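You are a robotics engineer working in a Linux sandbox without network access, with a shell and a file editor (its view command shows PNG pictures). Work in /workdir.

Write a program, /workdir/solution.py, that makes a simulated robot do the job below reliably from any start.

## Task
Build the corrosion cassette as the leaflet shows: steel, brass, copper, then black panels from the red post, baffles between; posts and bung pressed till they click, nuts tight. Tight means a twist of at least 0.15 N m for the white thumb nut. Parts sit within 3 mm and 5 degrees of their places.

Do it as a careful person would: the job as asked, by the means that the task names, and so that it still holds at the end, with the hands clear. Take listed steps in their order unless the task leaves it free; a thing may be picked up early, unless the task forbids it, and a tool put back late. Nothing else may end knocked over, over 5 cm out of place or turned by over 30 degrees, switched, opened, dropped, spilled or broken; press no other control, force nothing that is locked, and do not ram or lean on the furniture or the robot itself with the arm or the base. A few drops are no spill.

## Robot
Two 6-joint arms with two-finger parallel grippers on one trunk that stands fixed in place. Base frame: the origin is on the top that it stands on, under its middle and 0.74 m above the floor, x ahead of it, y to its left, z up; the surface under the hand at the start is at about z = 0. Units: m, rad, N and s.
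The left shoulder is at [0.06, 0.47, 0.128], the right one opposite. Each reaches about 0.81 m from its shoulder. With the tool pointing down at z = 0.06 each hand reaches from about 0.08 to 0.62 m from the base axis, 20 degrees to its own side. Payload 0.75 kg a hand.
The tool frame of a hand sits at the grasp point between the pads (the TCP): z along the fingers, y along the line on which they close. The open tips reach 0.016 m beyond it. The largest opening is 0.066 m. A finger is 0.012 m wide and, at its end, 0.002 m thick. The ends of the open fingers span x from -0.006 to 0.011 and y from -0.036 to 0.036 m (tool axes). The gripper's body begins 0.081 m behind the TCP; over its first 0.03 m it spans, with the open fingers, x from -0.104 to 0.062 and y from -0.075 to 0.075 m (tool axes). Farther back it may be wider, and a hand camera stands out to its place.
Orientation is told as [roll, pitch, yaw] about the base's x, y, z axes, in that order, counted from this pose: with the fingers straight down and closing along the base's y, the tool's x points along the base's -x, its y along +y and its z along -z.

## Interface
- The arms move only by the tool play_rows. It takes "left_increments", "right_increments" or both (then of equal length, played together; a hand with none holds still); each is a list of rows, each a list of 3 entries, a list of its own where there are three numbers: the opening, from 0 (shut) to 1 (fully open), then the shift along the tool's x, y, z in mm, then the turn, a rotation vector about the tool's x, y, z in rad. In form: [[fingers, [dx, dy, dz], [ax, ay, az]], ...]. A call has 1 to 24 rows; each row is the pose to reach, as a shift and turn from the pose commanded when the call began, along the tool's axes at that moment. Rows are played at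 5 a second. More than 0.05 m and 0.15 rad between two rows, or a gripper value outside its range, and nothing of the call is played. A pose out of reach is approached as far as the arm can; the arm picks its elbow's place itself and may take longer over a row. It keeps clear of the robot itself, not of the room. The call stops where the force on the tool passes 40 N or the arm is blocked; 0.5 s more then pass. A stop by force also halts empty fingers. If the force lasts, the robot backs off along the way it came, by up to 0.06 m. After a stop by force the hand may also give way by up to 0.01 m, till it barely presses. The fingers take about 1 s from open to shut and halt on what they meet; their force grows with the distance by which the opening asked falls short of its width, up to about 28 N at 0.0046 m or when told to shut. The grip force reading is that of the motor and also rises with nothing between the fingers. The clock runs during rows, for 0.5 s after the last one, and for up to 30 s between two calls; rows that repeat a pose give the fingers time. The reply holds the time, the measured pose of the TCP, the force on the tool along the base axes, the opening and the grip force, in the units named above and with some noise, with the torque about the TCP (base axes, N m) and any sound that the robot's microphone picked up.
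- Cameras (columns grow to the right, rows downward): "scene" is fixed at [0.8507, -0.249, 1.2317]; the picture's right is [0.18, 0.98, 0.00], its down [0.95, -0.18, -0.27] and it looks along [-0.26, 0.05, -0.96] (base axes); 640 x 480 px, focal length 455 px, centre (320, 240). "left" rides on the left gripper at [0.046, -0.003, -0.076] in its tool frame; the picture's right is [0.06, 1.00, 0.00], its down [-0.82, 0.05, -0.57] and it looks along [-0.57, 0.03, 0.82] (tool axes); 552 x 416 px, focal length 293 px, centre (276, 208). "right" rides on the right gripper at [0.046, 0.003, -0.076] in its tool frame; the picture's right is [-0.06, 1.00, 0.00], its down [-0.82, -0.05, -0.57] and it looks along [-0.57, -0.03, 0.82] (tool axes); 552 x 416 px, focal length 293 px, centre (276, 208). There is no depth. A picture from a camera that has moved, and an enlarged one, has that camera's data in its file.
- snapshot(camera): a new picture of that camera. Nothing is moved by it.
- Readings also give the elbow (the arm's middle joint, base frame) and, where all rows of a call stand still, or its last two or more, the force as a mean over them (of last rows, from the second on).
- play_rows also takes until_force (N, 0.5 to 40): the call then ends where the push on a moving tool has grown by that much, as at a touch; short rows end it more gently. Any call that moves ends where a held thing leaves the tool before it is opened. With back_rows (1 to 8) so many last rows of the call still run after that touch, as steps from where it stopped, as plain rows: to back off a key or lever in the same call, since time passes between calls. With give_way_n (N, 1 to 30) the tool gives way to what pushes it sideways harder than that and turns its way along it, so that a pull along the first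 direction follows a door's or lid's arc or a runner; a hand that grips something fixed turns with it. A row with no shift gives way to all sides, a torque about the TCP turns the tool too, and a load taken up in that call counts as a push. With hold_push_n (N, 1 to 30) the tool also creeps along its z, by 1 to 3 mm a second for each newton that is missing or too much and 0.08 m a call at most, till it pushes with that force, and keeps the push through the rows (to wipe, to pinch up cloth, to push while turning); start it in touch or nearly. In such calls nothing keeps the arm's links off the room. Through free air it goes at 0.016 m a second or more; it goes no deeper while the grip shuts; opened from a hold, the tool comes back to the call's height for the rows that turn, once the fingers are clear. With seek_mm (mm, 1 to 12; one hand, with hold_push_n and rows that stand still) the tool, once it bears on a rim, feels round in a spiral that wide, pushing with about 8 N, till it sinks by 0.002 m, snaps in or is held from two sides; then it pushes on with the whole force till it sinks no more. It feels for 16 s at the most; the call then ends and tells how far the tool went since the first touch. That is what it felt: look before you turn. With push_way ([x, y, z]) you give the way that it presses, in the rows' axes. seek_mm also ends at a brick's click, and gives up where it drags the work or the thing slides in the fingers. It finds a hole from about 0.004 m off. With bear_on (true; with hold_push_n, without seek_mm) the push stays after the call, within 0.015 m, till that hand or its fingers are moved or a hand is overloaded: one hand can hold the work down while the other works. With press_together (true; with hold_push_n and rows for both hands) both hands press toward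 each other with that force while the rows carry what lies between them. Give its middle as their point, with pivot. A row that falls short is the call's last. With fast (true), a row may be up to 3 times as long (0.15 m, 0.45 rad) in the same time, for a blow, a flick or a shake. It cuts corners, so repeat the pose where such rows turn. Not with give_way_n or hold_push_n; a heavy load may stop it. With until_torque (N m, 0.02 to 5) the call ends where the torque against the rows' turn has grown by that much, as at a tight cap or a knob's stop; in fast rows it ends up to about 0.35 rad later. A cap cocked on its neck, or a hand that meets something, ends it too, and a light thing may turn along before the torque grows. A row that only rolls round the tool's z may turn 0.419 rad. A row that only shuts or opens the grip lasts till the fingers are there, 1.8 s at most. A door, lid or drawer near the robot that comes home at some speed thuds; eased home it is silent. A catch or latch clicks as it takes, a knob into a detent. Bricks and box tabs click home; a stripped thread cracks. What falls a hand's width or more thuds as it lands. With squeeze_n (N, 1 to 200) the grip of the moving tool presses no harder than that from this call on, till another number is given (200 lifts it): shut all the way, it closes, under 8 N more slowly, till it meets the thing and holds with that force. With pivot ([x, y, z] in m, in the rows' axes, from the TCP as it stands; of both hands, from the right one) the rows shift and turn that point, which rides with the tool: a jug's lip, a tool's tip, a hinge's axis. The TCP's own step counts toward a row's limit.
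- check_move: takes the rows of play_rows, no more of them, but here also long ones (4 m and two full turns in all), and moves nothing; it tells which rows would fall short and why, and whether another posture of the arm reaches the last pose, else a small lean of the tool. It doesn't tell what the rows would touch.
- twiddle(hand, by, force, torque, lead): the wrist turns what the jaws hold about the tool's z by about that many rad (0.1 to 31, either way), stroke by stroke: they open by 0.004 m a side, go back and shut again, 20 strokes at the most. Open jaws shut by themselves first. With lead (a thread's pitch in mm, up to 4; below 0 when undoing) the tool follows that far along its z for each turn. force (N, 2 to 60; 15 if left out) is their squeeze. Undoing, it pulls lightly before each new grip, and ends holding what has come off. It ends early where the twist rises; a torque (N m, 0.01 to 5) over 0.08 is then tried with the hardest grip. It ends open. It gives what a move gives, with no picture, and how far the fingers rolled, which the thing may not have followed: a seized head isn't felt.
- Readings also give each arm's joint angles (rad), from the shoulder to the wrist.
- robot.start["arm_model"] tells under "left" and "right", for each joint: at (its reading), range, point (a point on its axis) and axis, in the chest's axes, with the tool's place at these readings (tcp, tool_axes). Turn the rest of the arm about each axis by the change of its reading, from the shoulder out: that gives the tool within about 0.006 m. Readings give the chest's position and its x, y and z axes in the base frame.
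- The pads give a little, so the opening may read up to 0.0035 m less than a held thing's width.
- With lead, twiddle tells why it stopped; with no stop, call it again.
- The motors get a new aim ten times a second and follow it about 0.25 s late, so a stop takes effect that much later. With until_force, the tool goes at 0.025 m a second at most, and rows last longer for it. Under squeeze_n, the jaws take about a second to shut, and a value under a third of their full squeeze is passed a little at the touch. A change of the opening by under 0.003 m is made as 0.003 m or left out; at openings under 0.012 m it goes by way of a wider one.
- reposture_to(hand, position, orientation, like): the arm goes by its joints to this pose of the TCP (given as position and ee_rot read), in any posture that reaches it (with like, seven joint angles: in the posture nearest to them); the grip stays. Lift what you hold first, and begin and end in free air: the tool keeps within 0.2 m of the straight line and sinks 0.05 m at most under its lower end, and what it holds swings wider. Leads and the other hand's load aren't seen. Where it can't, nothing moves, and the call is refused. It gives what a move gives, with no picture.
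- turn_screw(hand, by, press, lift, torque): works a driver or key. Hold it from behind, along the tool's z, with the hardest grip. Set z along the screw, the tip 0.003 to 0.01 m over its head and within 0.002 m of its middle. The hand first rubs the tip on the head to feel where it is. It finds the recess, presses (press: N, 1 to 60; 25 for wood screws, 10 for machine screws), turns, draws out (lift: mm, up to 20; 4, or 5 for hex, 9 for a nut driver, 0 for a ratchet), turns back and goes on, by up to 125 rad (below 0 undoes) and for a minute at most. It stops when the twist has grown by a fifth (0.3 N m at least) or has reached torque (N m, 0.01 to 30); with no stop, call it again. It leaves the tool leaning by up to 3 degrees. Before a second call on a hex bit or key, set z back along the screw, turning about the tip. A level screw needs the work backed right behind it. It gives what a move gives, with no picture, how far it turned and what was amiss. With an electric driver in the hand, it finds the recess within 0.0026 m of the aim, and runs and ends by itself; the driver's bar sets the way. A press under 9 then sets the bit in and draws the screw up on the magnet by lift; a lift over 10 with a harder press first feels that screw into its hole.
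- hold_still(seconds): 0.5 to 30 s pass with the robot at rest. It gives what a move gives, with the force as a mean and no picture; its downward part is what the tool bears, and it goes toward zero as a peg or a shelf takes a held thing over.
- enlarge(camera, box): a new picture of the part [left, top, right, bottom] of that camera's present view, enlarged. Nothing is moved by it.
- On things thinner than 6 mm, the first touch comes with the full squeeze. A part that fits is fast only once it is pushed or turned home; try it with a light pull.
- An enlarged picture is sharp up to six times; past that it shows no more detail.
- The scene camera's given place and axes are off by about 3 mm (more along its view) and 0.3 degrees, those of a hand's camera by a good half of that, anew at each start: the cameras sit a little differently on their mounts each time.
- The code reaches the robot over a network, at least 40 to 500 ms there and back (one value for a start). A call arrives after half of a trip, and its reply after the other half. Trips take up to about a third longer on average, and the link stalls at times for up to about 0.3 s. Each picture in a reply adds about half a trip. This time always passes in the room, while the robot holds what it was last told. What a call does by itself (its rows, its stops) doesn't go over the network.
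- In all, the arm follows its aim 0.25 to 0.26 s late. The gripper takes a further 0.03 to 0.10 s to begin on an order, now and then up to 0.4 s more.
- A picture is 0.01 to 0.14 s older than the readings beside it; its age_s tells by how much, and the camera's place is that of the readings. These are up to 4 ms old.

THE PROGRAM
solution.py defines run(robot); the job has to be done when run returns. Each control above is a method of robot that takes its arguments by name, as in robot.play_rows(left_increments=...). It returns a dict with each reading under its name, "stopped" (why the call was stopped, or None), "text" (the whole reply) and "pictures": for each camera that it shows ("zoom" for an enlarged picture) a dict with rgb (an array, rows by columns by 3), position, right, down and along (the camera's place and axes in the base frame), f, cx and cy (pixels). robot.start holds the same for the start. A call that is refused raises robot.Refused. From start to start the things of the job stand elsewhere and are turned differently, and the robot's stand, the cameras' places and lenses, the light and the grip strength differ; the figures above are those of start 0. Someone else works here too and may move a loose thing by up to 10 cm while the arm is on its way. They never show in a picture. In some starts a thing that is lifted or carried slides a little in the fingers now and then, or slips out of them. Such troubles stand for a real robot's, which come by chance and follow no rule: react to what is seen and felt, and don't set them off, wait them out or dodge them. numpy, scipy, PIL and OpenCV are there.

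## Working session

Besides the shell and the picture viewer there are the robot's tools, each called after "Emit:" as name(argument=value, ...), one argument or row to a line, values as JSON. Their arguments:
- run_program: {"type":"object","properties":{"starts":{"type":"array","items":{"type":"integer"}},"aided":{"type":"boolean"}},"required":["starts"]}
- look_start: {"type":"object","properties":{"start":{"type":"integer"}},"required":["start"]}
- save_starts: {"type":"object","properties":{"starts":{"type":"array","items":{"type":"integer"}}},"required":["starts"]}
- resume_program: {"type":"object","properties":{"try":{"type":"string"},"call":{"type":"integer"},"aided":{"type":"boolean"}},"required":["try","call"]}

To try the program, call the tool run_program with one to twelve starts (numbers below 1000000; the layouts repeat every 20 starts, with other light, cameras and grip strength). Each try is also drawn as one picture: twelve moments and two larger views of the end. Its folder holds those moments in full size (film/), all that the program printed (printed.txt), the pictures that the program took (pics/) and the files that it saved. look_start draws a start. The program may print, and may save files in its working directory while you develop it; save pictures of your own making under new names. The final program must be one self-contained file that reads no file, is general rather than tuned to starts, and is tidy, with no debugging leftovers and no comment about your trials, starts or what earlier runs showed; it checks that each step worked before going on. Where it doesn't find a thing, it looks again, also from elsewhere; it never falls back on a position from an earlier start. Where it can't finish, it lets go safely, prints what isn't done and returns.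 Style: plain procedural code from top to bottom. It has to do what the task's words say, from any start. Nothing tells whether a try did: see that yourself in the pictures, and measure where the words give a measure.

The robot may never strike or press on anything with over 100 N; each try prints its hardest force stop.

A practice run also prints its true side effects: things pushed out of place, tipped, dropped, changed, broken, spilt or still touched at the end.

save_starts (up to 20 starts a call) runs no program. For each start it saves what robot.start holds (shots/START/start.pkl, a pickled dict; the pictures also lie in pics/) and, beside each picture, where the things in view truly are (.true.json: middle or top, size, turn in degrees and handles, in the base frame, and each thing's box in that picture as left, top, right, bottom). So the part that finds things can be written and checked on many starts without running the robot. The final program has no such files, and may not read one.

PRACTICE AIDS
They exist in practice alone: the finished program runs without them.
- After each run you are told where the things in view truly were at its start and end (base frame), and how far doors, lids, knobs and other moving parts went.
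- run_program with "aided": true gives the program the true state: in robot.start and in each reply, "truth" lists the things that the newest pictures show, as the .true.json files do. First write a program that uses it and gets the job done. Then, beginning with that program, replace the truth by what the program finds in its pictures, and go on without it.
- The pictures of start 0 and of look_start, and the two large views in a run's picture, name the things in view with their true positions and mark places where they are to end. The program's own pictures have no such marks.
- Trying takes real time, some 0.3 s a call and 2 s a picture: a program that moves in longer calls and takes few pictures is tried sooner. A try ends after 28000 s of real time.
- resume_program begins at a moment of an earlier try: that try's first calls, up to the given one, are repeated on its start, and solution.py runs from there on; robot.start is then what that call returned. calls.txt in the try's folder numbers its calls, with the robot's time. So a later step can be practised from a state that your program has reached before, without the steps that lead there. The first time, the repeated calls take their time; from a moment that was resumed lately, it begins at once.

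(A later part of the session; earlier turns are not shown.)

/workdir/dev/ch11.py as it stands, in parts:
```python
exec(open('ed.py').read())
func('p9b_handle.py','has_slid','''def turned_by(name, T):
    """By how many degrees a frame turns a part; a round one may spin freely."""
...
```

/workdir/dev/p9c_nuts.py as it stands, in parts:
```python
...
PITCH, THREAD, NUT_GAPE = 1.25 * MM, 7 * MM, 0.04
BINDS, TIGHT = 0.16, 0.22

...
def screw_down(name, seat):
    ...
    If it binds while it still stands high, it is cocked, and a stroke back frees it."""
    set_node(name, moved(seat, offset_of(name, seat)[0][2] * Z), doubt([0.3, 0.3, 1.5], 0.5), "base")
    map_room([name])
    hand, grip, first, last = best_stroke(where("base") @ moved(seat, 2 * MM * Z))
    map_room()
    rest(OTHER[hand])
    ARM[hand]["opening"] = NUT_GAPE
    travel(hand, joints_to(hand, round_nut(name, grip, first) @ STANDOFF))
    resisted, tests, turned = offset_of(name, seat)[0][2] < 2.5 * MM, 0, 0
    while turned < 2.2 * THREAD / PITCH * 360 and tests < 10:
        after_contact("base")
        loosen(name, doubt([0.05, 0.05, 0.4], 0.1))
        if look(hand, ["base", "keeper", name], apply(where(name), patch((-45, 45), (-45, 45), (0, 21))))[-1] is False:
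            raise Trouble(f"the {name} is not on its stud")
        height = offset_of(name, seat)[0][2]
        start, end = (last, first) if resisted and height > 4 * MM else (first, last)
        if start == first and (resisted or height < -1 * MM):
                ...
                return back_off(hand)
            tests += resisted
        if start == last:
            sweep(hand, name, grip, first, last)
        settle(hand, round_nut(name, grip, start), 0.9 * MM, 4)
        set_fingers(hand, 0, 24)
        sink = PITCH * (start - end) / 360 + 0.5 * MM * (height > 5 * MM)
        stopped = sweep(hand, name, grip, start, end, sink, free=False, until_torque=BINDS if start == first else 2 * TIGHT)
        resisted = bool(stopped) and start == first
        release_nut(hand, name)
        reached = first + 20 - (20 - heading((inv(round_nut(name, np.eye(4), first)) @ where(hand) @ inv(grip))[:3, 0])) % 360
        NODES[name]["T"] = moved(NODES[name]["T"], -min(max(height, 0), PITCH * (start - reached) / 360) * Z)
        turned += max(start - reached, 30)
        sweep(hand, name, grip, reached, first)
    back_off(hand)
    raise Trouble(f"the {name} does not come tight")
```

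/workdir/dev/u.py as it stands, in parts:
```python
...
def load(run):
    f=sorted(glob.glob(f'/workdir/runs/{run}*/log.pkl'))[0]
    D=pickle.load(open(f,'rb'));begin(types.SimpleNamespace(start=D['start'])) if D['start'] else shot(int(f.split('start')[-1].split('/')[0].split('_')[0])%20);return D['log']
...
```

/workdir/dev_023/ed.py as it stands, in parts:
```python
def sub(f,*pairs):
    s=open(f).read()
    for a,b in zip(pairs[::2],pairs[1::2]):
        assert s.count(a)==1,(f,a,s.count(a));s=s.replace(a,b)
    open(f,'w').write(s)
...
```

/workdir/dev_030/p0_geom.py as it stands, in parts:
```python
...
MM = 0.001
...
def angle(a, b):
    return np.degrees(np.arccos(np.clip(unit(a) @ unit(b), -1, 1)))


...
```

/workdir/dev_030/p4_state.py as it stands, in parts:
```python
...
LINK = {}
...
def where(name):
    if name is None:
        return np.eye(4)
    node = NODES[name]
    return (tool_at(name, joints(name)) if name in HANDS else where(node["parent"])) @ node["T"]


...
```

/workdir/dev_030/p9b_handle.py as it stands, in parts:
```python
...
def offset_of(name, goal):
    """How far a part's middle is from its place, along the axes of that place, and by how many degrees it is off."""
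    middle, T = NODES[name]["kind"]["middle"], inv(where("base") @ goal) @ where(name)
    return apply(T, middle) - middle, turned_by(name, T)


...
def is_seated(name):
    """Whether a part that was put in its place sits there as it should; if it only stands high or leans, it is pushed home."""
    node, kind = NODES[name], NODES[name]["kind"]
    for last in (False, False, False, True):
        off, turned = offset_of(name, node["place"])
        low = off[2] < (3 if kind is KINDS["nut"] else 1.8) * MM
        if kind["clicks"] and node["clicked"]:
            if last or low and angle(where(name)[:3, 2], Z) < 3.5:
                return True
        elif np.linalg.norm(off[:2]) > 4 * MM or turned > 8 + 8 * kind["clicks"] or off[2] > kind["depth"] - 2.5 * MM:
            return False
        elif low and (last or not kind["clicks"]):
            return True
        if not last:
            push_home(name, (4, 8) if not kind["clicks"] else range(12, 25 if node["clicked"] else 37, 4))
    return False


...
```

```bash
cd /workdir/dev; awk '/^\[(9[4-9]|10[0-9]|11[0-9])\]/' ../runs/030_start170/log.txt | cut -c1-120 | tail -14; awk '/^\[(119[0-9]|12[0-5][0-9])\]/' ../runs/030_start170/log.txt | grep -v "fit scene" | cut -c1-110; cat > t53.py <<'E'
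import sys
exec(open('u.py').read())
L=load(sys.argv[1]);a,b=map(int,sys.argv[2:4])
for e in L[a:b]:
    if e['name']=='play_rows':
        h='left' if 'left_increments' in e['args'] else 'right'
        r=e['r'];print(e['n']+1,h[0],len(e['args'][h+'_increments']),np.round(np.array(r[h+'_position'])*1e3,1),np.round(r[h+'_ee_rot'],2),r[h+'_wrist_force'],r[h+'_wrist_torque'],r[h+'_width'],r[h+'_grasp_force'],(r['stopped'] or '')[:50])
E
python3 t53.py 030_start170 1205 1258
```

```text
[100] > push_home bung range(12, 25, 4)
[103]   fit right base True 1.0 170 [0.1, 0.4, 0.8] [0.4, -0.2, 0.2]
[103]   fit right bung True 0.88 153 [0.4, -0.2, -0.1] [-0.5, -1.1, 0.1]
[107] > bear_down right bung range(12, 25, 4)
[112] < bear_down None 1
[116]   fit right base True 1.0 171 [-0.1, 0.2, 0.3] [0.4, 0.2, -0.1]
[116]   fit right bung True 0.98 151 [1.0, -0.9, -1.1] [3.0, -1.4, 0.0]
[117]   fit scene base True 0.83 350 [-0.4, 0.4, -0.8] [-0.0, -0.0, -0.0]
[117]   fit scene bung True 0.82 105 [-0.3, 0.2, 0.4] [0.3, 0.6, -0.0]
[117] < push_home None [0.2, -0.3, -0.1] 1.7
[117] > do_step blue rail 
[117] STEP 1 blue rail t 272.2 real 343
[117] > take left rail 1  0.01 
[117] > close_in left rail 1  0.01
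[1191]   sweep 640 520 0.12 1.8
[1194]   fit left base True 0.88 144 [0.2, 1.3, 1.4] [0.1, 0.1, -0.2]
[1194]   fit left keeper True 0.99 243 [0.2, 1.1, -1.1] [-0.0, -0.0, 0.1]
[1194]   fit left nut 1 True 0.9 239 [-0.0, 0.0, 0.1] [-0.0, -0.1, 0.0]
[1200]   sweep 640 520 0.15 1.4
[1203]   fit left base True 0.9 163 [0.0, 1.3, 1.6] [0.1, 0.1, -0.1]
[1203]   fit left keeper True 0.96 240 [0.2, 1.0, -1.2] [0.0, -0.0, -0.0]
[1203]   fit left nut 1 True 0.9 223 [-0.1, -0.1, -0.1] [-0.0, 0.1, -0.0]
[1207]   sweep 640 520 0.37 0.9
[1210]   fit left base True 0.92 166 [0.1, 1.4, 1.7] [0.1, 0.2, -0.2]
[1210]   fit left keeper True 0.98 241 [0.2, 1.0, -1.3] [-0.0, -0.1, -0.0]
[1210]   fit left nut 1 True 0.91 225 [0.1, -0.1, 0.0] [-0.0, 0.0, -0.0]
[1213]   sweep 640 520 0.44 0.5
[1216]   fit left base True 0.93 170 [-0.1, 1.1, 1.4] [0.1, 0.1, -0.1]
[1216]   fit left keeper True 0.97 239 [0.3, 0.8, -1.1] [0.0, -0.0, -0.0]
[1216]   fit left nut 1 True 0.9 216 [0.0, -0.2, 0.3] [-0.0, 0.1, -0.0]
[1221] STOP stopped in row 15 (left hand): the held thing left the tool; the commanded pose is now the measure
[1221]   sweep 640 520 -0.15 0.4
[1222] TROUBLE the nut 1 has slipped out of the left hand
[1222] > take_stock_again
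[1222] > draw_back
[1235]   STRAY from 0.39
[1235] > do_step white nut 
[1235] STEP 18 white nut t 2489.7 real 3769
[1235] > screw_down nut 1 
[1235] stroke left 30 650 510
[1237]   fit left base True 0.97 159 [-0.1, 1.5, 2.1] [0.2, 0.2, -0.1]
[1237]   fit left keeper True 0.98 187 [-0.0, 0.7, -1.8] [0.0, -0.1, -0.3]
[1237]   fit left nut 1 True 0.89 282 [0.1, 0.8, 0.7] [-1.2, -0.5, 0.1]
[1237] > twist_taken left nut 1   24
[1242]   sweep 650 646 0.21 0.7
[1243]   sweep 646 642 0.16 0.7
[1244]   sweep 642 638 0.18 0.7
[1245]   sweep 638 634 0.18 0.7
[1246]   sweep 634 630 0.16 0.7
[1251]   sweep 650 646 0.43 0.7
[1252]   sweep 646 642 0.22 0.7
[1253]   sweep 642 638 0.26 0.7
[1254]   sweep 638 634 0.29 0.7
[1255]   sweep 634 630 0.31 0.7
[1256] < twist_taken 0.25
[1257] > do_step purple tag 
[1257] STEP 19 purple tag t 2530.9 real 3829
[1257] > take right tag  0.0 
[1257] > close_in right tag  0.0
1206 l 3 [440.5  87.7 129.3] [ 0.06 -0.57  0.16] [8.9, -12.3, -0.5] [0.16, 0.23, 0.21] 0.0264 20.2 
1207 l 19 [435.6  90.1 119.1] [-0.   -0.47 -1.9 ] [-12.5, 9.1, -0.3] [-0.07, -0.32, 0.37] 0.027 21.5 
1208 l 3 [436.6  90.2 119.7] [ 0.01 -0.47 -1.93] [-12.9, 7.4, -2.8] [-0.17, -0.26, 0.15] 0.0399 0.0 
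1209 l 19 [441.1  86.2 128.6] [ 0.06 -0.57  0.16] [-5.9, 9.4, -1.2] [-0.22, 0.03, -0.09] 0.0399 0.0 
1211 l 2 [440.6  87.  128.7] [ 0.07 -0.56  0.15] [8.2, -10.6, -4.0] [-0.36, -0.05, -0.14] 0.0399 0.0 
1212 l 3 [440.6  87.9 129. ] [ 0.07 -0.57  0.16] [7.3, -10.1, 0.3] [0.54, -0.02, 0.2] 0.0261 20.2 
1213 l 19 [434.9  87.4 119.6] [ 0.   -0.47 -1.91] [-13.2, 6.9, 0.1] [-0.14, -0.44, 0.44] 0.0258 18.6 
1214 l 3 [438.3  90.4 119.5] [ 0.01 -0.47 -1.92] [-8.9, 5.3, -0.1] [-0.07, -0.1, 0.08] 0.0399 0.0 
1215 l 18 [441.2  87.  128.4] [ 0.06 -0.56  0.16] [-7.2, 11.4, -2.8] [-0.33, -0.07, -0.16] 0.0399 0.2 
1217 l 2 [440.5  86.8 129.5] [ 0.06 -0.56  0.16] [2.5, -4.4, -0.2] [0.32, 0.03, 0.17] 0.0399 0.1 
1218 l 2 [440.8  86.2 129.7] [ 0.06 -0.57  0.16] [9.1, -14.2, 0.8] [0.17, 0.27, 0.22] 0.0399 0.1 
1219 l 2 [440.   86.8 128.4] [ 0.06 -0.57  0.16] [2.6, -2.5, -1.3] [-0.23, -0.22, -0.24] 0.0399 0.1 
1220 l 3 [439.2  87.5 128.2] [ 0.06 -0.56  0.16] [6.3, -9.3, 1.6] [0.37, 0.1, 0.24] 0.0267 19.2 
1221 l 19 [422.9  74.2 125.4] [ 0.03 -0.49 -1.63] [0.4, 0.0, 1.3] [0.13, 0.33, -0.15] 0.0 25.6 stopped in row 15 (left hand): the held thing left
1222 l 3 [424.   74.  125.5] [ 0.04 -0.49 -1.62] [6.4, -5.0, 1.5] [0.06, 0.3, -0.1] 0.0399 0.0 
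1223 l 3 [424.2  74.  125.2] [ 0.04 -0.5  -1.62] [5.7, -5.0, 2.0] [0.06, 0.32, -0.06] 0.0459 0.1 
1224 r 3 [ 281.1 -567.3  186.3] [ 0.06 -0.19 -0.53] [0.0, -0.2, -0.5] [0.03, -0.01, 0.03] 0.0657 0.1 
1225 l 6 [424.3  97.8 160.8] [ 0.04 -0.49 -1.62] [2.5, -2.5, -7.1] [-0.25, -0.18, 0.12] 0.0459 0.0 
1226 l 23 [263.  578.  182.2] [ 0.06 -0.12  0.41] [7.1, 2.8, 2.8] [0.1, -0.37, -0.01] 0.0459 0.0 
1236 l 22 [408.5  80.9 166.8] [ 0.05 -0.57  0.39] [-7.0, 13.7, -3.7] [-0.33, 0.0, -0.21] 0.0399 0.0 
1238 l 6 [428.8  90.8 131. ] [ 0.05 -0.58  0.39] [-0.4, -1.4, 4.4] [0.21, 0.24, 0.2] 0.0399 0.1 
1239 l 2 [428.4  91.1 127.4] [ 0.05 -0.58  0.38] [6.0, -11.3, 1.6] [0.29, 0.04, 0.19] 0.0399 0.0 
1240 l 2 [428.5  90.8 127.8] [ 0.05 -0.58  0.38] [-1.0, 3.6, -4.0] [-0.17, -0.2, -0.18] 0.0399 0.0 
1241 l 3 [428.6  90.6 128.4] [ 0.05 -0.58  0.38] [-2.9, 5.9, -4.7] [-0.15, -0.2, -0.19] 0.0399 0.1 
1242 l 3 [428.   90.1 128.5] [ 0.05 -0.58  0.32] [9.4, -16.6, 0.0] [0.28, 0.03, 0.21] 0.0399 0.0 
1243 l 3 [428.4  90.4 128.6] [ 0.06 -0.57  0.24] [8.9, -15.3, -1.1] [0.27, 0.01, 0.16] 0.0399 0.1 
1244 l 3 [427.6  90.7 128.2] [ 0.06 -0.57  0.17] [9.2, -16.1, -0.6] [0.31, 0.02, 0.18] 0.0399 0.0 
1245 l 3 [428.8  90.6 128. ] [ 0.06 -0.57  0.1 ] [8.1, -15.1, 0.1] [0.29, 0.04, 0.18] 0.0399 0.1 
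1246 l 3 [427.8  91.2 127.7] [ 0.07 -0.57  0.02] [7.8, -14.6, -0.3] [0.36, 0.01, 0.16] 0.0399 0.1 
1247 l 6 [429.8  90.3 129.9] [ 0.05 -0.58  0.38] [-7.5, 13.5, -2.6] [-0.14, -0.21, -0.2] 0.0399 0.1 
1248 l 2 [427.4  90.4 129. ] [ 0.05 -0.58  0.38] [10.5, -14.4, -1.5] [-0.01, -0.06, -0.08] 0.0399 0.0 
1249 l 2 [427.9  90.2 129.5] [ 0.05 -0.58  0.38] [-8.2, 11.7, -2.0] [-0.13, -0.17, -0.09] 0.0399 0.1 
1250 l 3 [428.1  91.2 129.3] [ 0.05 -0.58  0.38] [-0.1, -1.1, 6.4] [0.32, 0.23, 0.23] 0.027 19.9 
1251 l 3 [428.5  91.6 129. ] [ 0.04 -0.58  0.33] [9.1, -17.7, 0.4] [0.23, 0.32, 0.43] 0.027 19.8 
1252 l 3 [429.3  92.1 129. ] [ 0.05 -0.57  0.26] [9.1, -14.1, 0.4] [0.21, 0.04, 0.22] 0.027 19.7 
1253 l 3 [430.4  92.2 128.8] [ 0.06 -0.57  0.18] [11.5, -16.7, -0.7] [0.32, 0.1, 0.26] 0.0267 17.9 
1254 l 3 [431.1  92.2 128.3] [ 0.06 -0.56  0.1 ] [13.6, -18.4, -2.2] [0.29, 0.11, 0.29] 0.0264 17.4 
1255 l 3 [431.5  92.3 128. ] [ 0.05 -0.57  0.05] [11.8, -17.0, -1.9] [0.23, -0.04, 0.31] 0.0258 18.6 
1256 l 3 [430.2  92.9 128. ] [ 0.06 -0.56  0.03] [9.2, -11.7, -1.6] [0.07, -0.07, -0.01] 0.0399 0.0 
1257 l 6 [407.9  91.6 166. ] [ 0.06 -0.56  0.04] [1.6, -2.2, -6.1] [-0.2, -0.22, -0.17] 0.0399 0.0 
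1258 r 24 [ 351.7 -378.1   89.8] [ 0.01 -0.73  1.44] [1.4, -2.0, 4.0] [0.07, 0.2, 0.26] 0.0387 0.0 
```

```bash
cd /workdir/dev; cat ../runs/029*/log.txt ../runs/030*/log.txt ../runs/02[2-8]*/log.txt | awk '/\] stroke/{printf "\n%s%s: ",substr($3,1,1),$4} /STOP.*torque/{printf "T"} /STOP.*left the/{printf "L"} /  sweep/{if($3-$4>10)printf "%s ",$5} /< twist_taken/{printf "(%s) ",$4}' | sed 's/0\././g' | cut -c1-230
```

```text
L
r0: .04 .03 .07 .0 .05 .03 .02 .01 .11 .05 .05 .0 T-.34 (.33) 
l30: .2 .16 .14 .26 .17 .18 .22 .18 .19 .2 .2 .17 .22 .22 .17 .19 .22 .36 T-.38 (.29) 
r0: .08 .02 .0 .0 .03 -.01 .02 .0 .08 .04 .03 .18 T-.3 (.31) 
l45: .22 .24 -.05 .22 .21 .23 .18 .21 .23 .23 .22 .17 .23 .21 .2 .19 .16 .18 .22 .21 .2 .23 .2 .19 .19 .21 .22 .16 .2 .24 T-.31 (.23) 
r30: .09 .12 .11 .13 .14 .16 .14 .08 .09 .13 .15 .02 .11 .09 .14 .11 .12 .13 .12 .11 .09 .12 .13 .16 T-.25 (.33) 
l0: .03 .07 .07 .07 .06 -.01 .05 .04 .03 .06 .07 .11 T-.18 (.25) 
r15: .13 .17 .1 .14 .12 .16 .17 .12 .14 .14 .12 .16 .16 .14 T-.03 (.32) 
l0: .06 .04 .07 .03 .06 .08 .11 .04 .07 .04 .05 .03 L.13 L(-.04) -.01 (.32) L
r0: .02 .08 .0 -.01 .04 -.02 .07 .07 .03 .01 -.02 .05 T-.28 (.31) 
l30: .11 .18 .15 .18 .2 .17 .18 .22 .14 .16 .14 .13 .16 .19 .2 .12 .15 .37 .44 L-.15 
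l30: (.25) 
r30: .16 .16 .2 .17 .13 .15 .16 .14 .17 .13 .14 .14 .15 .18 .18 .14 .17 .14 .17 .16 .2 .17 .16 .38 T-.23 (.3) 
l15: .11 .06 .08 .12 .09 .11 .13 .14 .1 .11 .11 .11 .11 .13 .38 T-.12 (.33) L
r30: .12 .13 .21 .14 .16 .17 .16 .14 .12 .15 .16 .16 .19 .14 .16 .18 .17 .14 .19 T-.23 (.29) 
l0: .04 .06 .06 .0 .03 .01 -.01 .01 .04 .01 .06 .06 T-.26 (.36) 
r0: .04 -.02 .07 .0 -.01 .09 .1 .04 .06 .12 .05 T.02 (.33) 
l30: .21 .17 .21 .19 .04 .18 .16 .16 .13 .19 .12 .17 .2 .18 .13 .15 .1 .17 .15 T-.39 (.32) 
r0: .02 .05 .09 .09 .03 .03 .04 .03 .05 .04 .02 .04 T-.33 (.33) 
l45: .23 .22 .25 .21 .23 .18 .07 .23 .21 .18 .22 .19 (.07) .21 (.04) .21 (.09) .2 (.09) .0 (.04) .25 (.05) .27 (.08) .23 (.05) .23 (.05) .23 (.09) .21 (.05) .22 (.02) .24 (.15) .25 (.07) .26 (.03) T-.29 (.39) 
r30: .16 .14 .21 .18 .16 .2 .2 .18 .17 -.05 .16 .17 .1 .15 .16 .16 .2 .2 .14 .19 .18 .18 .24 .18 .18 .17 .4 T-.23 (.39) 
l0: -.01 .05 .06 .02 .01 .02 .04 .07 .07 .01 .01 .15 T-.28 (.32) 
r0: .07 .04 .06 .07 .07 .06 .05 .07 .05 .08 .09 .18 T-.09 (.39) 
l15: .11 .1 .11 .09 .08 .09 .11 .1 .11 .1 .12 .07 .1 .1 .19 .22 T-.23 (.36) 
r30: .19 .18 .2 .21 .18 .22 .22 .17 .2 .16 .18 .17 .24 .23 .15 .19 .23 .39 .29 T-.14 (.33) 
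l30: .19 .17 .16 .19 .17 .15 .13 .13 .13 .15 .15 .12 .13 .16 .13 .1 T-.3 (.37) L
r0: .12 .08 .06 .08 .09 .07 .06 .05 .05 .09 .06 .2 T-.11 (.37) 
r30: .08 .13 .07 .12 .07 .09 .11 .09 .13 .09 .13 .1 .12 .08 .09 .07 .11 .13 .08 .09 .09 .08 -.01 .1 .09 .09 .13 .11 .15 .09 T-.17 (.36) 
r30: .18 .12 .14 .08 .18 .2 .2 .16 .13 .18 .15 .16 .19 .17 .17 .24 .15 .13 T-.29 (.35) 
l30: .18 .23 .24 .19 .22 .22 .17 .16 .15 .19 .19 .18 .18 .19 .18 .19 .2 .26 .19 T-.39 (.36) LLLLL
r15: .12 .08 .11 .13 .09 .11 .09 .09 .08 .06 .12 .12 .09 .07 .06 .24 T-.22 (.34) 
r30: .15 .15 .16 .12 .18 .16 .16 .14 .13 .17 .15 .16 .13 .18 .15 T-.11 (.29) L
```

```bash
cd /workdir/dev; python3 - <<'E'
exec(open('ed.py').read())
sub('p9c_nuts.py','BINDS, TIGHT = 0.16, 0.22','BINDS, TIGHT = 0.15, 0.22',
'resisted, tests, turned = offset_of(name, seat)[0][2] < 2.5 * MM, 0, 0','resisted, tests, turned, twists = offset_of(name, seat)[0][2] < 2.5 * MM, 0, 0, []',
'''        resisted = bool(stopped) and start == first
''','''        twists.append(LINK["reply"][hand + "_wrist_torque"][2])
        resisted = start == first and (bool(stopped) or twists[-1] > np.median(twists) + BINDS)
''')
sub('p9b_handle.py','angle(where(name)[:3, 2], Z) < 3.5','angle(where(name)[:3, 2], Z) < 3')
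E
python3 go.py None; mkdir -p ../dev_031; cp p[0-9]*.py ../dev_031/; cat p8_find.py
```

```text
# ---------------------------------------------------------------- finding things by their colours

TABLE = np.array([0.79, 0.765, 0.69])
COLOURS = dict(  # ranges of hue, saturation and value, once the table has been given its own colour
    red=(-12, 13, 0.4, 1, 0.2, 2), green=(105, 158, 0.2, 1, 0.15, 2), orange=(16, 38, 0.33, 1, 0.5, 2),
    blue=(200, 230, 0.28, 1, 0.2, 2), purple=(238, 310, 0.25, 1, 0.15, 2), teal=(165, 196, 0.24, 1, 0.25, 2),
    brass=(42, 66, 0.42, 1, 0.2, 2), copper=(10, 30, 0.45, 1, 0.1, 1), black=(0, 360, 0, 1, 0, 0.26),
    white=(0, 360, 0, 0.11, 0.6, 2), steel=(0, 360, 0, 0.35, 0.2, 2), grey=(0, 360, 0, 0.11, 0.2, 0.68),
    paper=(0, 360, 0, 0.07, 0.55, 2), table=(25, 70, 0.07, 0.25, 0.55, 2), dark=(0, 360, 0, 1, 0, 0.62))
WORK_AREA = np.array([(x, y, 0) for x in np.arange(0.2, 0.75, 0.02) for y in np.arange(-0.66, 0.67, 0.02)])


def survey():
    """The scene camera's view of the work area, put together from enlarged pictures."""
    zoom, tile = 3.2, np.array([200, 150])
    whole = take_picture("scene")
    rgb = cv2.resize(whole["rgb"], None, fx=zoom, fy=zoom, interpolation=cv2.INTER_CUBIC)
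    centre = (whole["centre"] + 0.5) * zoom - 0.5
    pixels = project(whole, WORK_AREA)
    pixels = pixels[inside(whole, pixels)]
    first = np.floor(pixels.min(0))
    for cell in np.unique((pixels - first) // (tile - 4), axis=0):
        part = take_picture("scene", first + cell * (tile - 4) + [0 * tile, tile])
        scale = zoom * whole["f"] / part["f"]
        warp = np.c_[scale * np.eye(2), centre - scale * part["centre"]]
        x0, y0, x1, y1 = np.r_[warp[:, 2], warp[:, 2] + scale * np.array(part["rgb"].shape[1::-1])].clip(0).astype(int)
        gain = rgb[y0:y1, x0:x1].mean((0, 1)) / part["rgb"].mean((0, 1))
        evened = (part["rgb"] * gain).clip(0, 255).astype(np.uint8)
        cv2.warpAffine(evened, warp, rgb.shape[1::-1], rgb, cv2.INTER_LINEAR, cv2.BORDER_TRANSPARENT)
    view = dict(whole, rgb=rgb, f=zoom * whole["f"], centre=centre)
    balance(view)
    return view


def balance(view):
    """Give a view its colours as hue, saturation and value, by the colour of the table in it."""
    points = WORK_AREA[inside(view, project(view, WORK_AREA)) & ((WORK_AREA - view["T"][:3, 3]) @ view["T"][:3, 2] > 0.05)]
    bare = ~hidden(points, view["T"][:3, 3], screens_for(view["camera"], ()), 5 * MM) & (points[:, 0] < 0.7)
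    colours = sample(view["rgb"], project(view, points[None, bare if bare.sum() > 10 else slice(None)]))[0]
    colours = colours[colours[:, 0] >= np.median(colours[:, 0]) * 0.85]
    white = np.median(colours, 0) / TABLE
    smooth = cv2.GaussianBlur(view["rgb"], (0, 0), 0.8)
    view["hsv"] = cv2.cvtColor((smooth / white).astype(np.float32), cv2.COLOR_RGB2HSV)
    view["masks"], view["scale"] = {}, view["f"] * MM / view["T"][2, 3] * -view["T"][2, 2]


def stands_out(view):
    """Where a view differs from its surroundings in tint or brightness."""
    small = cv2.resize(view["rgb"], None, fx=0.25, fy=0.25, interpolation=cv2.INTER_AREA)
    around = cv2.resize(cv2.medianBlur(small, 2 * int(view["f"] * 8 * MM) + 1), view["rgb"].shape[1::-1])
    red, green, blue = cv2.split(cv2.GaussianBlur(tone_of(view["rgb"]) - tone_of(around), (0, 0), 1.2))
    return (np.abs(blue - red) > 0.035) | (np.abs(green) > 0.13)


def mask_of(view, colour, blur=0):
    """Where a view shows a colour, blurred by about so many millimetres."""
    masks = view["masks"]
    if (colour, 0) not in masks:
        h0, h1, s0, s1, v0, v1 = COLOURS[colour]
        h, s, v = cv2.split(view["hsv"])
        mask = ((h - h0) % 360 <= h1 - h0) & (s >= s0) & (s <= s1) & (v >= v0) & (v <= v1)
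        masks[colour, 0] = (mask & stands_out(view) if colour in ("white", "steel", "grey") else mask).astype(np.float32)
    if (colour, blur) not in masks:
        masks[colour, blur] = cv2.GaussianBlur(masks[colour, 0], (0, 0), view["scale"] * blur)
    return masks[colour, blur]


def crop(view, points):
    """The part of a large view round these points."""
    pixels = project(refresh(view), points)
    x0, y0 = np.clip(pixels.min(0) - 80, 0, np.array(view["rgb"].shape[1::-1]) - 20).astype(int)
    x1, y1 = np.maximum(pixels.max(0) + 80, [x0 + 20, y0 + 20]).astype(int)
    rgb, hsv = view["rgb"][y0:y1, x0:x1], view["hsv"][y0:y1, x0:x1]
    return dict(view, rgb=rgb, hsv=hsv, tone=tone_of(rgb), blurred={}, masks={}, centre=view["centre"] - [x0, y0])


def likeness(view, pattern, frames, blur=0.7):
    """How well a pattern of (points, colour, weight) matches the view at each frame; at most one."""
    total = 0
    for points, colour, weight in pattern:
        pixels = project(view, apply(frames, points))
        total = total + weight * (sample(mask_of(view, colour, blur), pixels)[..., 0] * inside(view, pixels, 0)).mean(-1)
    return total / sum(weight for _, _, weight in pattern if weight > 0)


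def hunt(view, colour, points, rate, poses, size, rest=None, tumbled=False):
    """Search the work area for the frames that rate best, with some of the points on the colour. Best first."""
    rows, columns = np.nonzero(mask_of(view, colour)[::2, ::2] > 0.5)
    pixels = np.c_[columns, rows] * 2
    pixels = pixels[(np.abs(on_level(view, pixels, 0.01) - WORK_AREA.mean(0)) < [0.34, 0.72, 1]).all(1)]
    if not len(pixels):
        return []
    count = min(8000, 1000 + 3 * len(pixels)) * (1 + 2 * tumbled)
    frames = frame(about(Z, RANDOM.uniform(0, 2 * np.pi, count))) @ poses[RANDOM.integers(len(poses), size=count)]
    anchors = apply(frames, points[RANDOM.integers(len(points), size=count), None])[:, 0]
    pixels = pixels[RANDOM.integers(len(pixels), size=count)]
    for _ in range(3 if rest else 1):
        frames[:, :2, 3] = (on_level(view, pixels, anchors[:, 2:] + frames[:, 2:3, 3]) - anchors)[:, :2]
        frames = rest(frames) if rest else frames
    stages = ((0, 200), (16, 120), (12, 80), (10, 60), (8, 40), (6, 30), (5, 30), (4, 30), (3, 30), (2, 30), (1, 30))
    for step, keep in np.repeat(stages, 1 + 2 * tumbled, 0):
        tries = np.repeat(frames[:, None], 20 if step else 1, 1)
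        noise = RANDOM.normal(size=tries.shape[:2] + (6,)) * step * MM * RANDOM.choice([0.3, 1], tries.shape[:2] + (6,))
        noise[:, 0], noise[..., 2:5] = 0, noise[..., 2:5] * tumbled
        tries[..., :3, :3] = rot(noise[..., 3:].reshape(-1, 3) / size).reshape(tries.shape[:2] + (3, 3)) @ tries[..., :3, :3]
        tries[..., :3, 3] += noise[..., :3] * [1, 1, 0] + noise[..., 2:3] * unit(view["T"][:3, 3] - tries[..., :3, 3])
        tries = rest(tries) if rest and not tumbled else tries
        blur = 0.7 if 0 < step < 4 else 2 if 0 < step < 8 else min(6, round(size * 150))
        scores = rate(tries.reshape(-1, 4, 4), blur).reshape(tries.shape[:2])
        frames, scores = tries[np.arange(len(tries)), scores.argmax(1)], scores.max(1)
        order = np.argsort(-scores)
        cells = np.c_[frames[order, :2, 3] // max(0.7 * size, 0.025), np.rint(frames[order, :2, :2].reshape(-1, 4) * 1.2)]
        order = order[np.sort(np.unique(cells, axis=0, return_index=True)[1])][:keep * (1 + 2 * tumbled)]
        frames, scores = frames[order], scores[order]
    return list(zip(frames, scores))


def patch(xs, ys, zs):
    return np.array([(x, y, z) for x in xs for y in ys for z in zs]) * MM


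def set_fixture(name, form, view, pattern, size):
    """Find one of the large things that stand flat on the table; of its likely places the edges decide."""
    hits = hunt(view, pattern[0][1], pattern[0][0], lambda T, blur: likeness(view, pattern, T, blur), np.eye(4)[None], size)
    middle, fits = form["bounds"][0].mean(0) * [1, 1, 0], []
    for T in [T @ frame(turn(Z, spin), middle) @ frame(p=-middle) for T, _ in hits[:3] for spin in (0, 180)]:
        T, _, share, _ = fit([crop(view, apply(T, form["corners"]))], [(form, np.eye(4))], T,
                             upright_doubt(T, [5, 5, 0.1], [0.02, 0.02, 2]), things([name]))
        fits.append((likeness(view, pattern, T[None])[0] + 0.5 * share, T))
    score, T = max(fits + [(0.55, np.eye(4))], key=lambda pair: pair[0])
    if score > 0.55:
        set_node(name, T, upright_doubt(T, [8, 8, 0.15], [0.03, 0.03, 2]), form=form)
        NODES[name]["known"] = bool(measure(name, crop(view, corners_of(name)), 0.35))
    return is_known(name)


def find_fixtures(view):
    """Find the base by its rings, the two boards by their colours and the leaflet by its paper."""
    base = [(ring_points(13.4, 18, -148) * MM, "red", 1), (ring_points(13.4, 18, 148) * MM, "green", 1),
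            (ring_points(9.4, 18, -80, -48) * MM, "orange", 1), (patch(range(-120, 121, 30), (-55, 0, 55), [18]), "table", -1)]
    rim = np.r_[patch((-88, 88), range(-120, 190, 20), [6]), patch(range(-80, 81, 20), (188,), [6])]
    beyond = np.r_[patch((-104, 104), range(-120, 190, 20), [0]), patch(range(-80, 81, 20), (-146, 204), [0])]
    rack = [(rim, "teal", 2), (beyond, "teal", -2), (patch((18, 30, 42), [152], (30, 42)), "purple", 0.7),
            (patch(range(-75, -10, 15), (135, 155, 175), [6]), "teal", 1),
            (patch((-63, -21, 21, 63), (-85, -65), [55]), "teal", -1)]
    board = [(patch([x], [y], range(28, 85, 6)), colour, 1) for (x, y), colour in zip(CUPS, ("red", "green"))]
    board += [(patch(range(-135, 136, 15), (-6, 6), [26]), "table", -1), (patch(range(-135, 136, 15), (-6, 6), [26]), "blue", -1)]
    border = np.r_[patch([0], (-205, 205), range(10, 290, 20)), patch([0], range(-200, 201, 20), (6, 292))]
    beyond = np.r_[patch([0], (-220, 220), range(10, 200, 20)), patch([0], range(-200, 201, 20), (-14,))]
    leaflet = [(apply(SHEET, border), "paper", 2), (apply(SHEET, beyond), "table", 1),
               (apply(SHEET, patch([0], range(45, 190, 20), (25, 40, 55))), "dark", 1)]
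    wanted = (("base", BASE, base, 0.15), ("rack", RACK, rack, 0.15), ("board", BOARD, board, 0.1),
              ("leaflet", LEAFLET, leaflet, 0.2))
    return all([is_known(name) or set_fixture(name, form, view, pattern, size) for name, form, pattern, size in wanted])


def is_known(name):
    return NODES.get(name, {}).get("known", False)


def add_part(name, kind, colour, parent=None, T=np.eye(4), spread=doubt(1, 1)):
    set_node(name, T, spread, parent, kind=KINDS[kind], form=KINDS[kind]["form"], colour=colour, known=bool(parent))


def let_rest(points, frames):
    """Lower or raise frames of a body until it rests on what is there."""
    points = apply(frames, points)
    return moved(frames, (relief_at(points)[..., 0] * MM - points[..., 2]).max(-1)[..., None] * Z)


def without_known(view, colour):
    """The view with a colour wiped where the leaflet, an arm or a known thing of that colour stands."""
    mask = mask_of(view, colour).copy()
    others = [name for name, node in NODES.items() if node.get("colour") != colour and name != "leaflet"]
    outlines = [apply(T, body["corners"]) for form, T in screens_for(view["camera"], others) for body in form["solids"]]
    for ring, x, y in (("red", -148, 0), ("green", 148, 0), ("orange", -80, -48)):
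        if ring == colour:
            outlines.append(apply(where("base"), ring_points(17 if y == 0 else 12, 18, x, y) * MM))
    for corners in outlines:
        if apply(inv(view["T"]), corners)[:, 2].min() > 0:
            hull = cv2.convexHull(np.rint(project(view, corners)).astype(np.int32))
            cv2.fillConvexPoly(mask, hull, 0)
            cv2.polylines(mask, [hull], True, 0, 5)
    return dict(view, masks={(colour, 0): mask})


def fills_outline(view, colour, points, frames, blur=0.7):
    """How well a colour fills the outline of a body at each frame, and stops there."""
    pixels = project(view, apply(frames, points))
    ways = ring_points(1, 0, n=20)[:, :2]
    rim = np.take_along_axis(pixels, (pixels @ ways.T).argmax(1)[..., None], 1)
    rim = np.concatenate([rim, (rim + np.roll(rim, 1, 1)) / 2], 1)
    out = np.r_[ways, unit(ways + np.roll(ways, 1, 0))] * MM * view["f"] / np.linalg.norm(
        frames[:, None, :3, 3:] - view["T"][:3, 3:], axis=2)
    body, within, beyond = (sample(mask_of(view, colour, blur), p)[..., 0].mean(1)
                            for p in (pixels, rim - 1.5 * out, rim + (1.5 + blur) * out))
    return (body + within) / 2 - 1.2 * beyond


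def likely_frames(name, view):
    """Where a part may lie, in any of its ways, best first. Its colour tells where to look, its edges decide."""
    kind, colour = NODES[name]["kind"], NODES[name]["colour"]
    wiped, hits, fits = without_known(refresh(view), colour), [], []
    for pose in kind["rests"]:
        found = hunt(wiped, colour, kind["hull"], lambda T, blur: fills_outline(wiped, colour, kind["hull"], T, blur), pose[None],
                     kind["size"], lambda T: let_rest(kind["hull"], T))
        spots = np.array([apply(T, kind["middle"]) for T, _ in found])
        hits += [hit for k, hit in enumerate(found) if (np.linalg.norm(spots[:k] - spots[k], axis=1) > 0.03).all()][:4]
    for T, score in hits:
        middle, part = apply(T, kind["middle"]), crop(view, apply(T, kind["hull"]))
        for spin in (0, 180) if score > max(0.2, max(score for _, score in hits) - 0.25) else ():
            guess = frame(turn(Z, spin), middle) @ moved(T, -middle)
            spread = upright_doubt(guess, [2, 2, 1.5], np.degrees(np.array([1.5, 1.5, 3]) * MM / kind["size"]).clip(1, 7))
            guess, _, share, count = fit([part], [(kind["form"], np.eye(4))], guess, spread, things(), most=900)
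            filled = fills_outline(wiped, colour, kind["hull"], guess[None])[0]
            fits.append((filled, count * (share - 0.55), count, guess, spread))
    longest = max([entry[2] for entry in fits] + [1])
    return [entry[3:] for entry in sorted(fits, key=lambda entry: -entry[0] - 1.5 * entry[1] / longest)]


def backdrop(view):
    """For each pixel, the nearest known surface point (in the camera's axes) and the number of the thing that it belongs to."""
    size = view["rgb"].shape[1::-1]
    rays = np.dstack([(np.dstack(np.meshgrid(*map(np.arange, size))) - view["centre"]) / view["f"], np.ones(size[::-1])])
    depth = view["T"][2, 3] / np.maximum(-rays @ view["T"][2, :3], 1e-3)
    owner = np.zeros(depth.shape, int)
    for k, (form, T) in enumerate(screens_for(view["camera"], ()), 1):
        C = inv(view["T"]) @ T
        for body in form["solids"]:
            pixels = project(view, apply(T, body["corners"]))
            (x0, y0), (x1, y1) = np.clip([pixels.min(0), pixels.max(0) + 1], 0, size).astype(int)
            normals = body["planes"][:, :3] @ C[:3, :3].T
            rate = rays[y0:y1, x0:x1] @ normals.T + 1e-15
            t = (normals @ C[:3, 3] - body["planes"][:, 3]) / rate
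            enter = np.where(rate < 0, t, 0).max(-1)
            hit = (enter < np.where(rate > 0, t, np.inf).min(-1)) & (enter < depth[y0:y1, x0:x1])
            depth[y0:y1, x0:x1][hit], owner[y0:y1, x0:x1][hit] = enter[hit], k
    return (rays * depth[..., None]).astype(np.float32), owner


def oddness(view, owner, pale=False):
< truncated lines 244-249 >
...ter = np.median(tint[on], 0), light[on] - np.median(light[on])
        shade, paler = 1 + 12 * usual.std(), (usual - tint[on]) @ usual / (usual @ usual + 0.002)
        odd[on] = np.max([(tint[on] - usual).std(1) / (0.04 + 0.35 * usual.std()) - 0.6, pale * (3 * paler - 0.7),
                          lighter / 0.2 / shade - 0.5, -lighter / 0.45 / shade - 0.3], 0).clip(0, 1)
    return cv2.morphologyEx(odd, cv2.MORPH_OPEN, np.ones((3, 3), np.uint8))


def note_clutter(view):
    """Keep where the first survey shows labels, the table's edge or the room, so that they are not taken for parts later."""
    owner = backdrop(refresh(view))[1]
    table = (mask_of(view, "table", 1) > 0.5) | (view["hsv"][..., 2] > 0.72)
    strange = np.where(owner == 0, ~table, oddness(view, owner) > 0.7).astype(np.uint8)
    broad = cv2.morphologyEx(strange, cv2.MORPH_OPEN, np.ones((int(3.5 * view["scale"]) + 2,) * 2, np.uint8))
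    ROOM["clutter"] = dict(T=view["T"], f=view["f"], centre=view["centre"], mask=cv2.dilate(broad, np.ones((7, 7), np.uint8)))


def unexplained(view, colour):
    """The view marked where it differs from the things that are known, the more so where it shows a colour."""
    points, owner = backdrop(refresh(view))
    clean = sample(ROOM["clutter"]["mask"], project(ROOM["clutter"], apply(view["T"], points)))[..., 0] == 0
    plain = cv2.GaussianBlur((view["hsv"][..., 1] < 0.4).astype(np.float32), (0, 0), 1) if COLOURS[colour][2] == 0 else 0
    pale = colour == "white"
    weights = np.maximum(0.3 + 0.4 * plain, 1.6 * mask_of(view, "paper", 0.5) if pale else mask_of(view, colour, 0.5))
    marks = clean * np.minimum(oddness(view, np.where(clean, owner, -1), pale) * weights, 1)
    return without_known(dict(view, masks={(colour, 0): marks}, depth=clean * points[..., 2]), colour)


def covers(view, colour, points, frames, blur):
    """How well the marks of a view fill the outline of a body at each frame and stop there, and how much of it the view shows."""
    room = apply(frames, points)
    spots = np.concatenate([project(view, room), apply(inv(view["T"]), room)[..., 2:]], -1)
    rim = np.take_along_axis(spots, (spots @ ring_points(1, 0, n=12).T).argmax(1)[..., None], 1)
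    sides = np.roll(rim, -1, 1) - rim
    out = (sides[..., [1, 0, 2]] * [1, -1, 0]).repeat(4, 1)
    rim = (rim[:, :, None] + np.linspace(0.125, 0.875, 4)[:, None] * sides[:, :, None]).reshape(out.shape)
    lengths, pixel = np.linalg.norm(out, axis=-1) + 1e-9, MM * view["f"] / rim[..., 2:].clip(0.03)
    area = (rim * out).sum((1, 2)) / 8 / (pixel.mean((1, 2)) * np.ptp(points, axis=0).max() / MM) ** 2

    def marks(at):
        seen = inside(view, at[..., :2], 0) & (sample(view["depth"], at[..., :2])[..., 0] > at[..., 2] - 3 * MM)
        return seen * sample(mask_of(view, colour, blur), at[..., :2])[..., 0], seen

    body, seen = marks(spots)
    edge = marks(rim - 1.2 * pixel * unit(out))[0] - 2.4 * marks(rim + (1.2 + blur) * pixel * unit(out))[0]
    weight = area.clip(1e-3, 1) ** 0.25 * (spots[..., 2].min(1) > 0.03)
    return weight * (body.mean(1) + np.average(edge, 1, lengths)) / 2, weight * seen.mean(1)


def unrest(points, frames):
    """By how much a body at each frame floats above what is there or sinks into it."""
    points = apply(frames, points)
    gaps = points[..., 2] - relief_at(points)[..., 0] * MM
    return gaps.min(-1).clip(0) - 2 * gaps.clip(-0.01, 0).mean(-1) - 2 * points[..., 2].min(-1).clip(None, 0)


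def fallen_score(name, views, frames, blur=0.7):
    """How well a part at each frame accounts for the marks in the views, and rests on what is there."""
    kind, colour = NODES[name]["kind"], NODES[name]["colour"]
    painted = kind["hull"][kind["hull"][:, 2] < 70 * MM]
    match, seen = np.mean([covers(view, colour, painted, frames, blur) for view in views], 0)
    return 1.3 * match / (seen + 0.5) - 8 * unrest(kind["hull"], frames)


def fallen_frames(name, views, tumbled=True):
    """Where a part may have come to lie, stand or lean, by the marks in the views. Best first."""
    kind, count = NODES[name]["kind"], 3000
    points, back = kind["hull"] - kind["middle"], frame(p=-kind["middle"])
    poses = np.r_[kind["rests"], [np.eye(4)]][RANDOM.integers(len(kind["rests"]) + 1, size=count)]
    poses = poses @ frame(rot(RANDOM.normal(size=(count, 3)) * RANDOM.choice([0, 0.3, 1.5], (count, 1)) * tumbled))
    hits = hunt(views[0], NODES[name]["colour"], points, lambda T, blur: fallen_score(name, views, T @ back, blur), poses,
                kind["size"], lambda T: let_rest(points, T), tumbled)
    return [(T @ back, score) for T, score in hits]


def least_turned(kind, T, before):
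    """Of the frames in which a part looks the same, the one that is most upright and turned least from how it was."""
    return min(T @ kind["alike"], key=lambda F: np.linalg.norm(rotvec(before[:3, :3].T @ F[:3, :3])) - 1.5 * F[2, 2])


def best_fallen(name, views):
    """The frame of a fallen part on which the marks and the edges in several views agree best, and its score."""
    kind, source = NODES[name]["kind"], NODES[name].get("source", where(name))
    near = doubt(2, np.clip(np.degrees(3 * MM / kind["size"]), 1.5, 8))
    hits = fallen_frames(name, views, False)[:4] + fallen_frames(name, views[-1:])[:3]
    for k in range(len(views)):
        hits += fallen_frames(name, views[k:] + views[:k])[:5]
    guesses = [(T, near) for T, _ in hits] + [(source, doubt(size, size * 0.6)) for size in (3, 8, 8)]
    if kind is KINDS["panel"]:
        guesses += [(source @ shift(0, y, 0), 2 * near) for y in range(-24, 25, 8)]
        guesses += [(source @ shift(0, 0, 14) @ frame(turn(Y, lean)), 4 * near) for lean in (-40, 40)]
    screens, fits = things(), []
    for T, spread in guesses:
        T = least_turned(kind, T, where(name))
        T, _, share, count = fit(views, [(kind["form"], np.eye(4))], T, spread, screens, most=900)
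        usual = 0.08 * (np.abs(T[2, :3]).max() > 0.995) - angle(T[:3, 2], where(name)[:3, 2]) / 1200
        fits.append((T, fallen_score(name, views, T[None])[0] + usual, share, count))
    frames, scores, shares, counts = (np.array(column) for column in zip(*fits))
    seen = counts / (np.percentile(counts, 90) + 1)
    scores += (shares - (0.45 if kind is KINDS["nut"] else 0.55)) * np.interp(seen, [0, 0.4, 1], [0, 1.1, 1.8])
    return scores.max(), frames[scores.argmax()]


def search_round(name, view, points):
    """Search where the scene view shows some points, and from two other sides with a free hand's camera."""
    node, spot = NODES[name], points.mean(0)
    views, lines = [crop(view, np.r_[points, spot + patch((-50, 50), (-50, 50), [0])])], [unit(view["T"][:3, 3] - spot)]
    hands = [hand for hand in HANDS if not ARM[hand]["holds"]]
    for hand in sorted(hands, key=lambda hand: np.linalg.norm(ARM[hand]["shoulder"] - spot)):
        while len(views) < 3:
            set_fingers(hand, FULL_OPENING)
            side = turn(Z, RANDOM.uniform(0, 360)) @ X
            if not aim_camera(hand, [points], max(0.2, 1.8 * node["kind"]["size"]), lambda ways: ways @ side / 2
                              + 8 * np.abs((ways @ np.transpose(lines)).max(1) - 0.7) + 3 * np.abs(ways[:, 2] - 0.75)):
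                break
            close = take_picture(hand)
            measure_fixtures(close)
            balance(refresh(close))
            views.append(dict(unexplained(close, node["colour"]), screens=finger_things(hand)))
            lines.append(unit(close["T"][:3, 3] - spot))
        rest(hand)
    return best_fallen(name, views[1:] + [unexplained(views[0], node["colour"])])


def find_fallen(name, view):
    """Search for a part that has fallen: where the scene view suggests, under where it was last, and where it came from."""
    node, kind = NODES[name], NODES[name]["kind"]
    map_room()
    hits = fallen_frames(name, [unexplained(view, node["colour"])])
    hits.sort(key=lambda hit: 0.6 * np.linalg.norm((hit[0] - where(name))[:2, 3]) - hit[1])
    frames = [T for T, _ in hits]
    frames[1:1] = [let_rest(kind["hull"], where(name)), node.get("source", where(name))]
    tried, best = [], (0.4, None)
    while frames and best[0] < 0.7 and len(tried) < 5:
        points = apply(frames.pop(0), kind["hull"])
        if all(np.linalg.norm(points.mean(0) - spot) > 0.04 for spot in tried):
            tried.append(points.mean(0))
            score, T = search_round(name, view, points)
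            if np.linalg.norm(apply(T, kind["middle"]) - tried[-1]) < 0.06:
                best = max(best, (score, T), key=lambda pair: pair[0])
            elif score > 0.3:
                frames.insert(0, T)
    if best[1] is not None:
        set_node(name, inv(where("scene lens")) @ best[1], doubt(1.2, 3), "scene lens", known=True)
        attach(name, None)
    return is_known(name)


def find_loose(name, view):
    """Search the whole work area for a part, and check the find in an enlarged picture."""
    last, NODES[name]["known"] = where(name), False
    map_room()
    for guess, spread in likely_frames(name, view)[:2]:
        set_node(name, inv(where("scene lens")) @ guess, spread, "scene lens")
        if measure(name, picture_of("scene", corners_of(name)), 0.6, doubt(8, 3)):
            attach(name, None)
            NODES[name]["known"] = True
            return True
    set_node(name, last, doubt(10, 10))
    return False


def find_again(name, view):
    """Search for a part that is not where it should be. One that has merely been moved is soon found from above."""
    node = NODES[name]
    searches = [find_fallen] + [find_loose] * (name in LOOSE)
    for search in searches if "source" in node or node.get("sought") else searches[::-1]:
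        if search(name, view):
            break
    node["sought"] = True


LOOSE = {"rail 1": "blue", "rail 2": "blue", "nut 1": "white", "nut 2": "white", "bung": "orange"}
PANEL_LOOKS = dict(steel=(170, 0.2, 0.33), brass=(54, 0.68, 0.47), copper=(20, 0.78, 0.22), black=(174, 0.17, 0.11),
                   white=(75, 0.08, 0.72))
PANEL_ORDER = ("steel", "steel", "white", "brass", "brass", "white", "copper", "copper", "white", "black", "black")


def colour_code(hsv):
    hue, saturation, value = np.moveaxis(np.asarray(hsv, float), -1, 0)
    return np.stack([saturation * np.cos(np.radians(hue)) / 0.14, saturation * np.sin(np.radians(hue)) / 0.14,
                     np.log(value + 0.02) / 0.33], -1)


def note_colour(name, view):
    """Keep the colour that a panel shows in a view, and whether its edges are there."""
    eye, T = refresh(view)["T"][:3, 3], where(name)
    points = apply(T, patch([1.5 * np.sign(apply(inv(T), eye)[0])], range(-20, 21, 5), range(25, 56, 5)))
    points = points[inside(view, project(view, points)) & ~hidden(points, eye, screens_for(view["camera"], [name]), 2 * MM)]
    if len(points) > 5:
        x, y = np.rint(project(view, points)).astype(int).T
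        weight = len(points) * (unit(eye - T[:3, 3]) @ T[:3, 0]) ** 2 + 0.01
        NODES[name]["looks"].append((np.median(colour_code(view["hsv"][y, x]), 0), weight))
    found = try_fit(name, crop(view, corners_of(name)))
    NODES[name]["shares"].append((found["share"], found["count"] + 0.01))


def sort_panels(view):
    """Give the kit's eleven colours to the slots of the rack that match them best; one slot is empty."""
    names = [f"panel {k}" for k in range(len(RACK_SLOTS))]
    costs = np.zeros((len(names), len(names)))
    for row, name in zip(costs, names):
        note_colour(name, view)
        code, there = (np.average([value for value, _ in notes], 0, [weight for _, weight in notes])
                       for notes in (NODES[name]["looks"], NODES[name]["shares"]))
        row[:-1] = [np.linalg.norm(code - colour_code(PANEL_LOOKS[colour])) ** 1.5 for colour in PANEL_ORDER]
        row[-1] = 40 * there
    for name, column in zip(names, linear_sum_assignment(costs)[1]):
        NODES[name].update(colour=(*PANEL_ORDER, None)[column], known=column < len(PANEL_ORDER))


def find_parts(view):
    """Note the parts that stand in their holders, and search for those that lie loose."""
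    leaning = doubt([0.4, 1.5, 0.1], [0.5, 1.5, 0.7])
    for k, (x, y) in enumerate(RACK_SLOTS):
        add_part(f"panel {k}", "panel", None, "rack", shift(x, y, 6), leaning)
        NODES[f"panel {k}"].update(looks=[(np.zeros(3), 1e-6)], shares=[])
    sort_panels(view)
    add_part("tag", "tag", "purple", "rack", shift(30, 152, 6), doubt([0.7, 0.4, 0.1], [1.5, 0.5, 0.7]))
    add_part("keeper", "keeper", "grey", "board", shift(0, 0, 14), doubt([1.5, 1.5, 0.2], [0.3, 0.1, 0.5]))
    for colour, (x, y) in zip(("red", "green"), CUPS):
        add_part(colour + " post", "post", colour, "board", shift(x, y, 20), doubt([0.5, 0.5, 0.2], [1, 1, 3]))
    for name in ("keeper", "red post", "green post", "tag"):
        NODES[name]["known"] = measure(name, crop(view, corners_of(name)), 0.45) is not False
    for name, colour in LOOSE.items():
        add_part(name, name.split()[0], colour)
        find_loose(name, view)


def get_bearings(hand):
    """A few looks from different sides tell how an arm truly stands against its readings."""
    own, sure = ("board" if hand == "left" else "rack"), False
    learn_lens(hand)
    for name, azimuth in (("base", 130), (own, 70), (own, 250), ("base", 60), (own, 0), ("base", 180)):
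        way = turn(Z, SIDE[hand] * azimuth) @ unit([1, 0, 1.1])
        plate = apply(where(name), NODES[name]["form"]["solids"][0]["corners"]) + 0.01 * Z
        plate = (plate + plate.mean(0)) / 2
        if not aim_camera(hand, [plate], 0.28, lambda ways: 6 * (1 - ways @ way), list(NODES)):
            continue
        view = take_picture(hand)
        if not sure:
            parts = [(form, inv(where("base")) @ T) for form, T in things(["leaflet"])]
            found = try_fit("base", view, parts=parts, screens=finger_things(hand))
            if found["share"] < 0.55 or found["count"] < 100:
                continue
            believe(found, doubt(1.5, 0.5))
        sure = any([measure(other, view) for other in ("base", own, "keeper", "rail 1", "rail 2") if is_known(other)])
        if sure and name == "rack":
            balance(view)
            sort_panels(view)
    return sure


def take_stock():
    """Move both arms out of the view, find everything, and let each arm get its bearings."""
    for hand in HANDS:
        lifted = joints(hand) + [0, -0.25, 0.1, 0, 0, 0]
        play(hand, in_rows(hand, np.array([joints(hand), lifted, resting_posture(hand)])))
    for _ in range(3):
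        view = survey()
        if find_fixtures(view):
            break
    else:
        raise Trouble("the base, the boards or the leaflet cannot be seen")
    find_parts(view)
    map_room()
    for hand in HANDS:
        if not (get_bearings(hand) or get_bearings(hand)):
            raise Trouble(f"the {hand} camera does not show the work")
        rest(hand)
    note_clutter(view)
```

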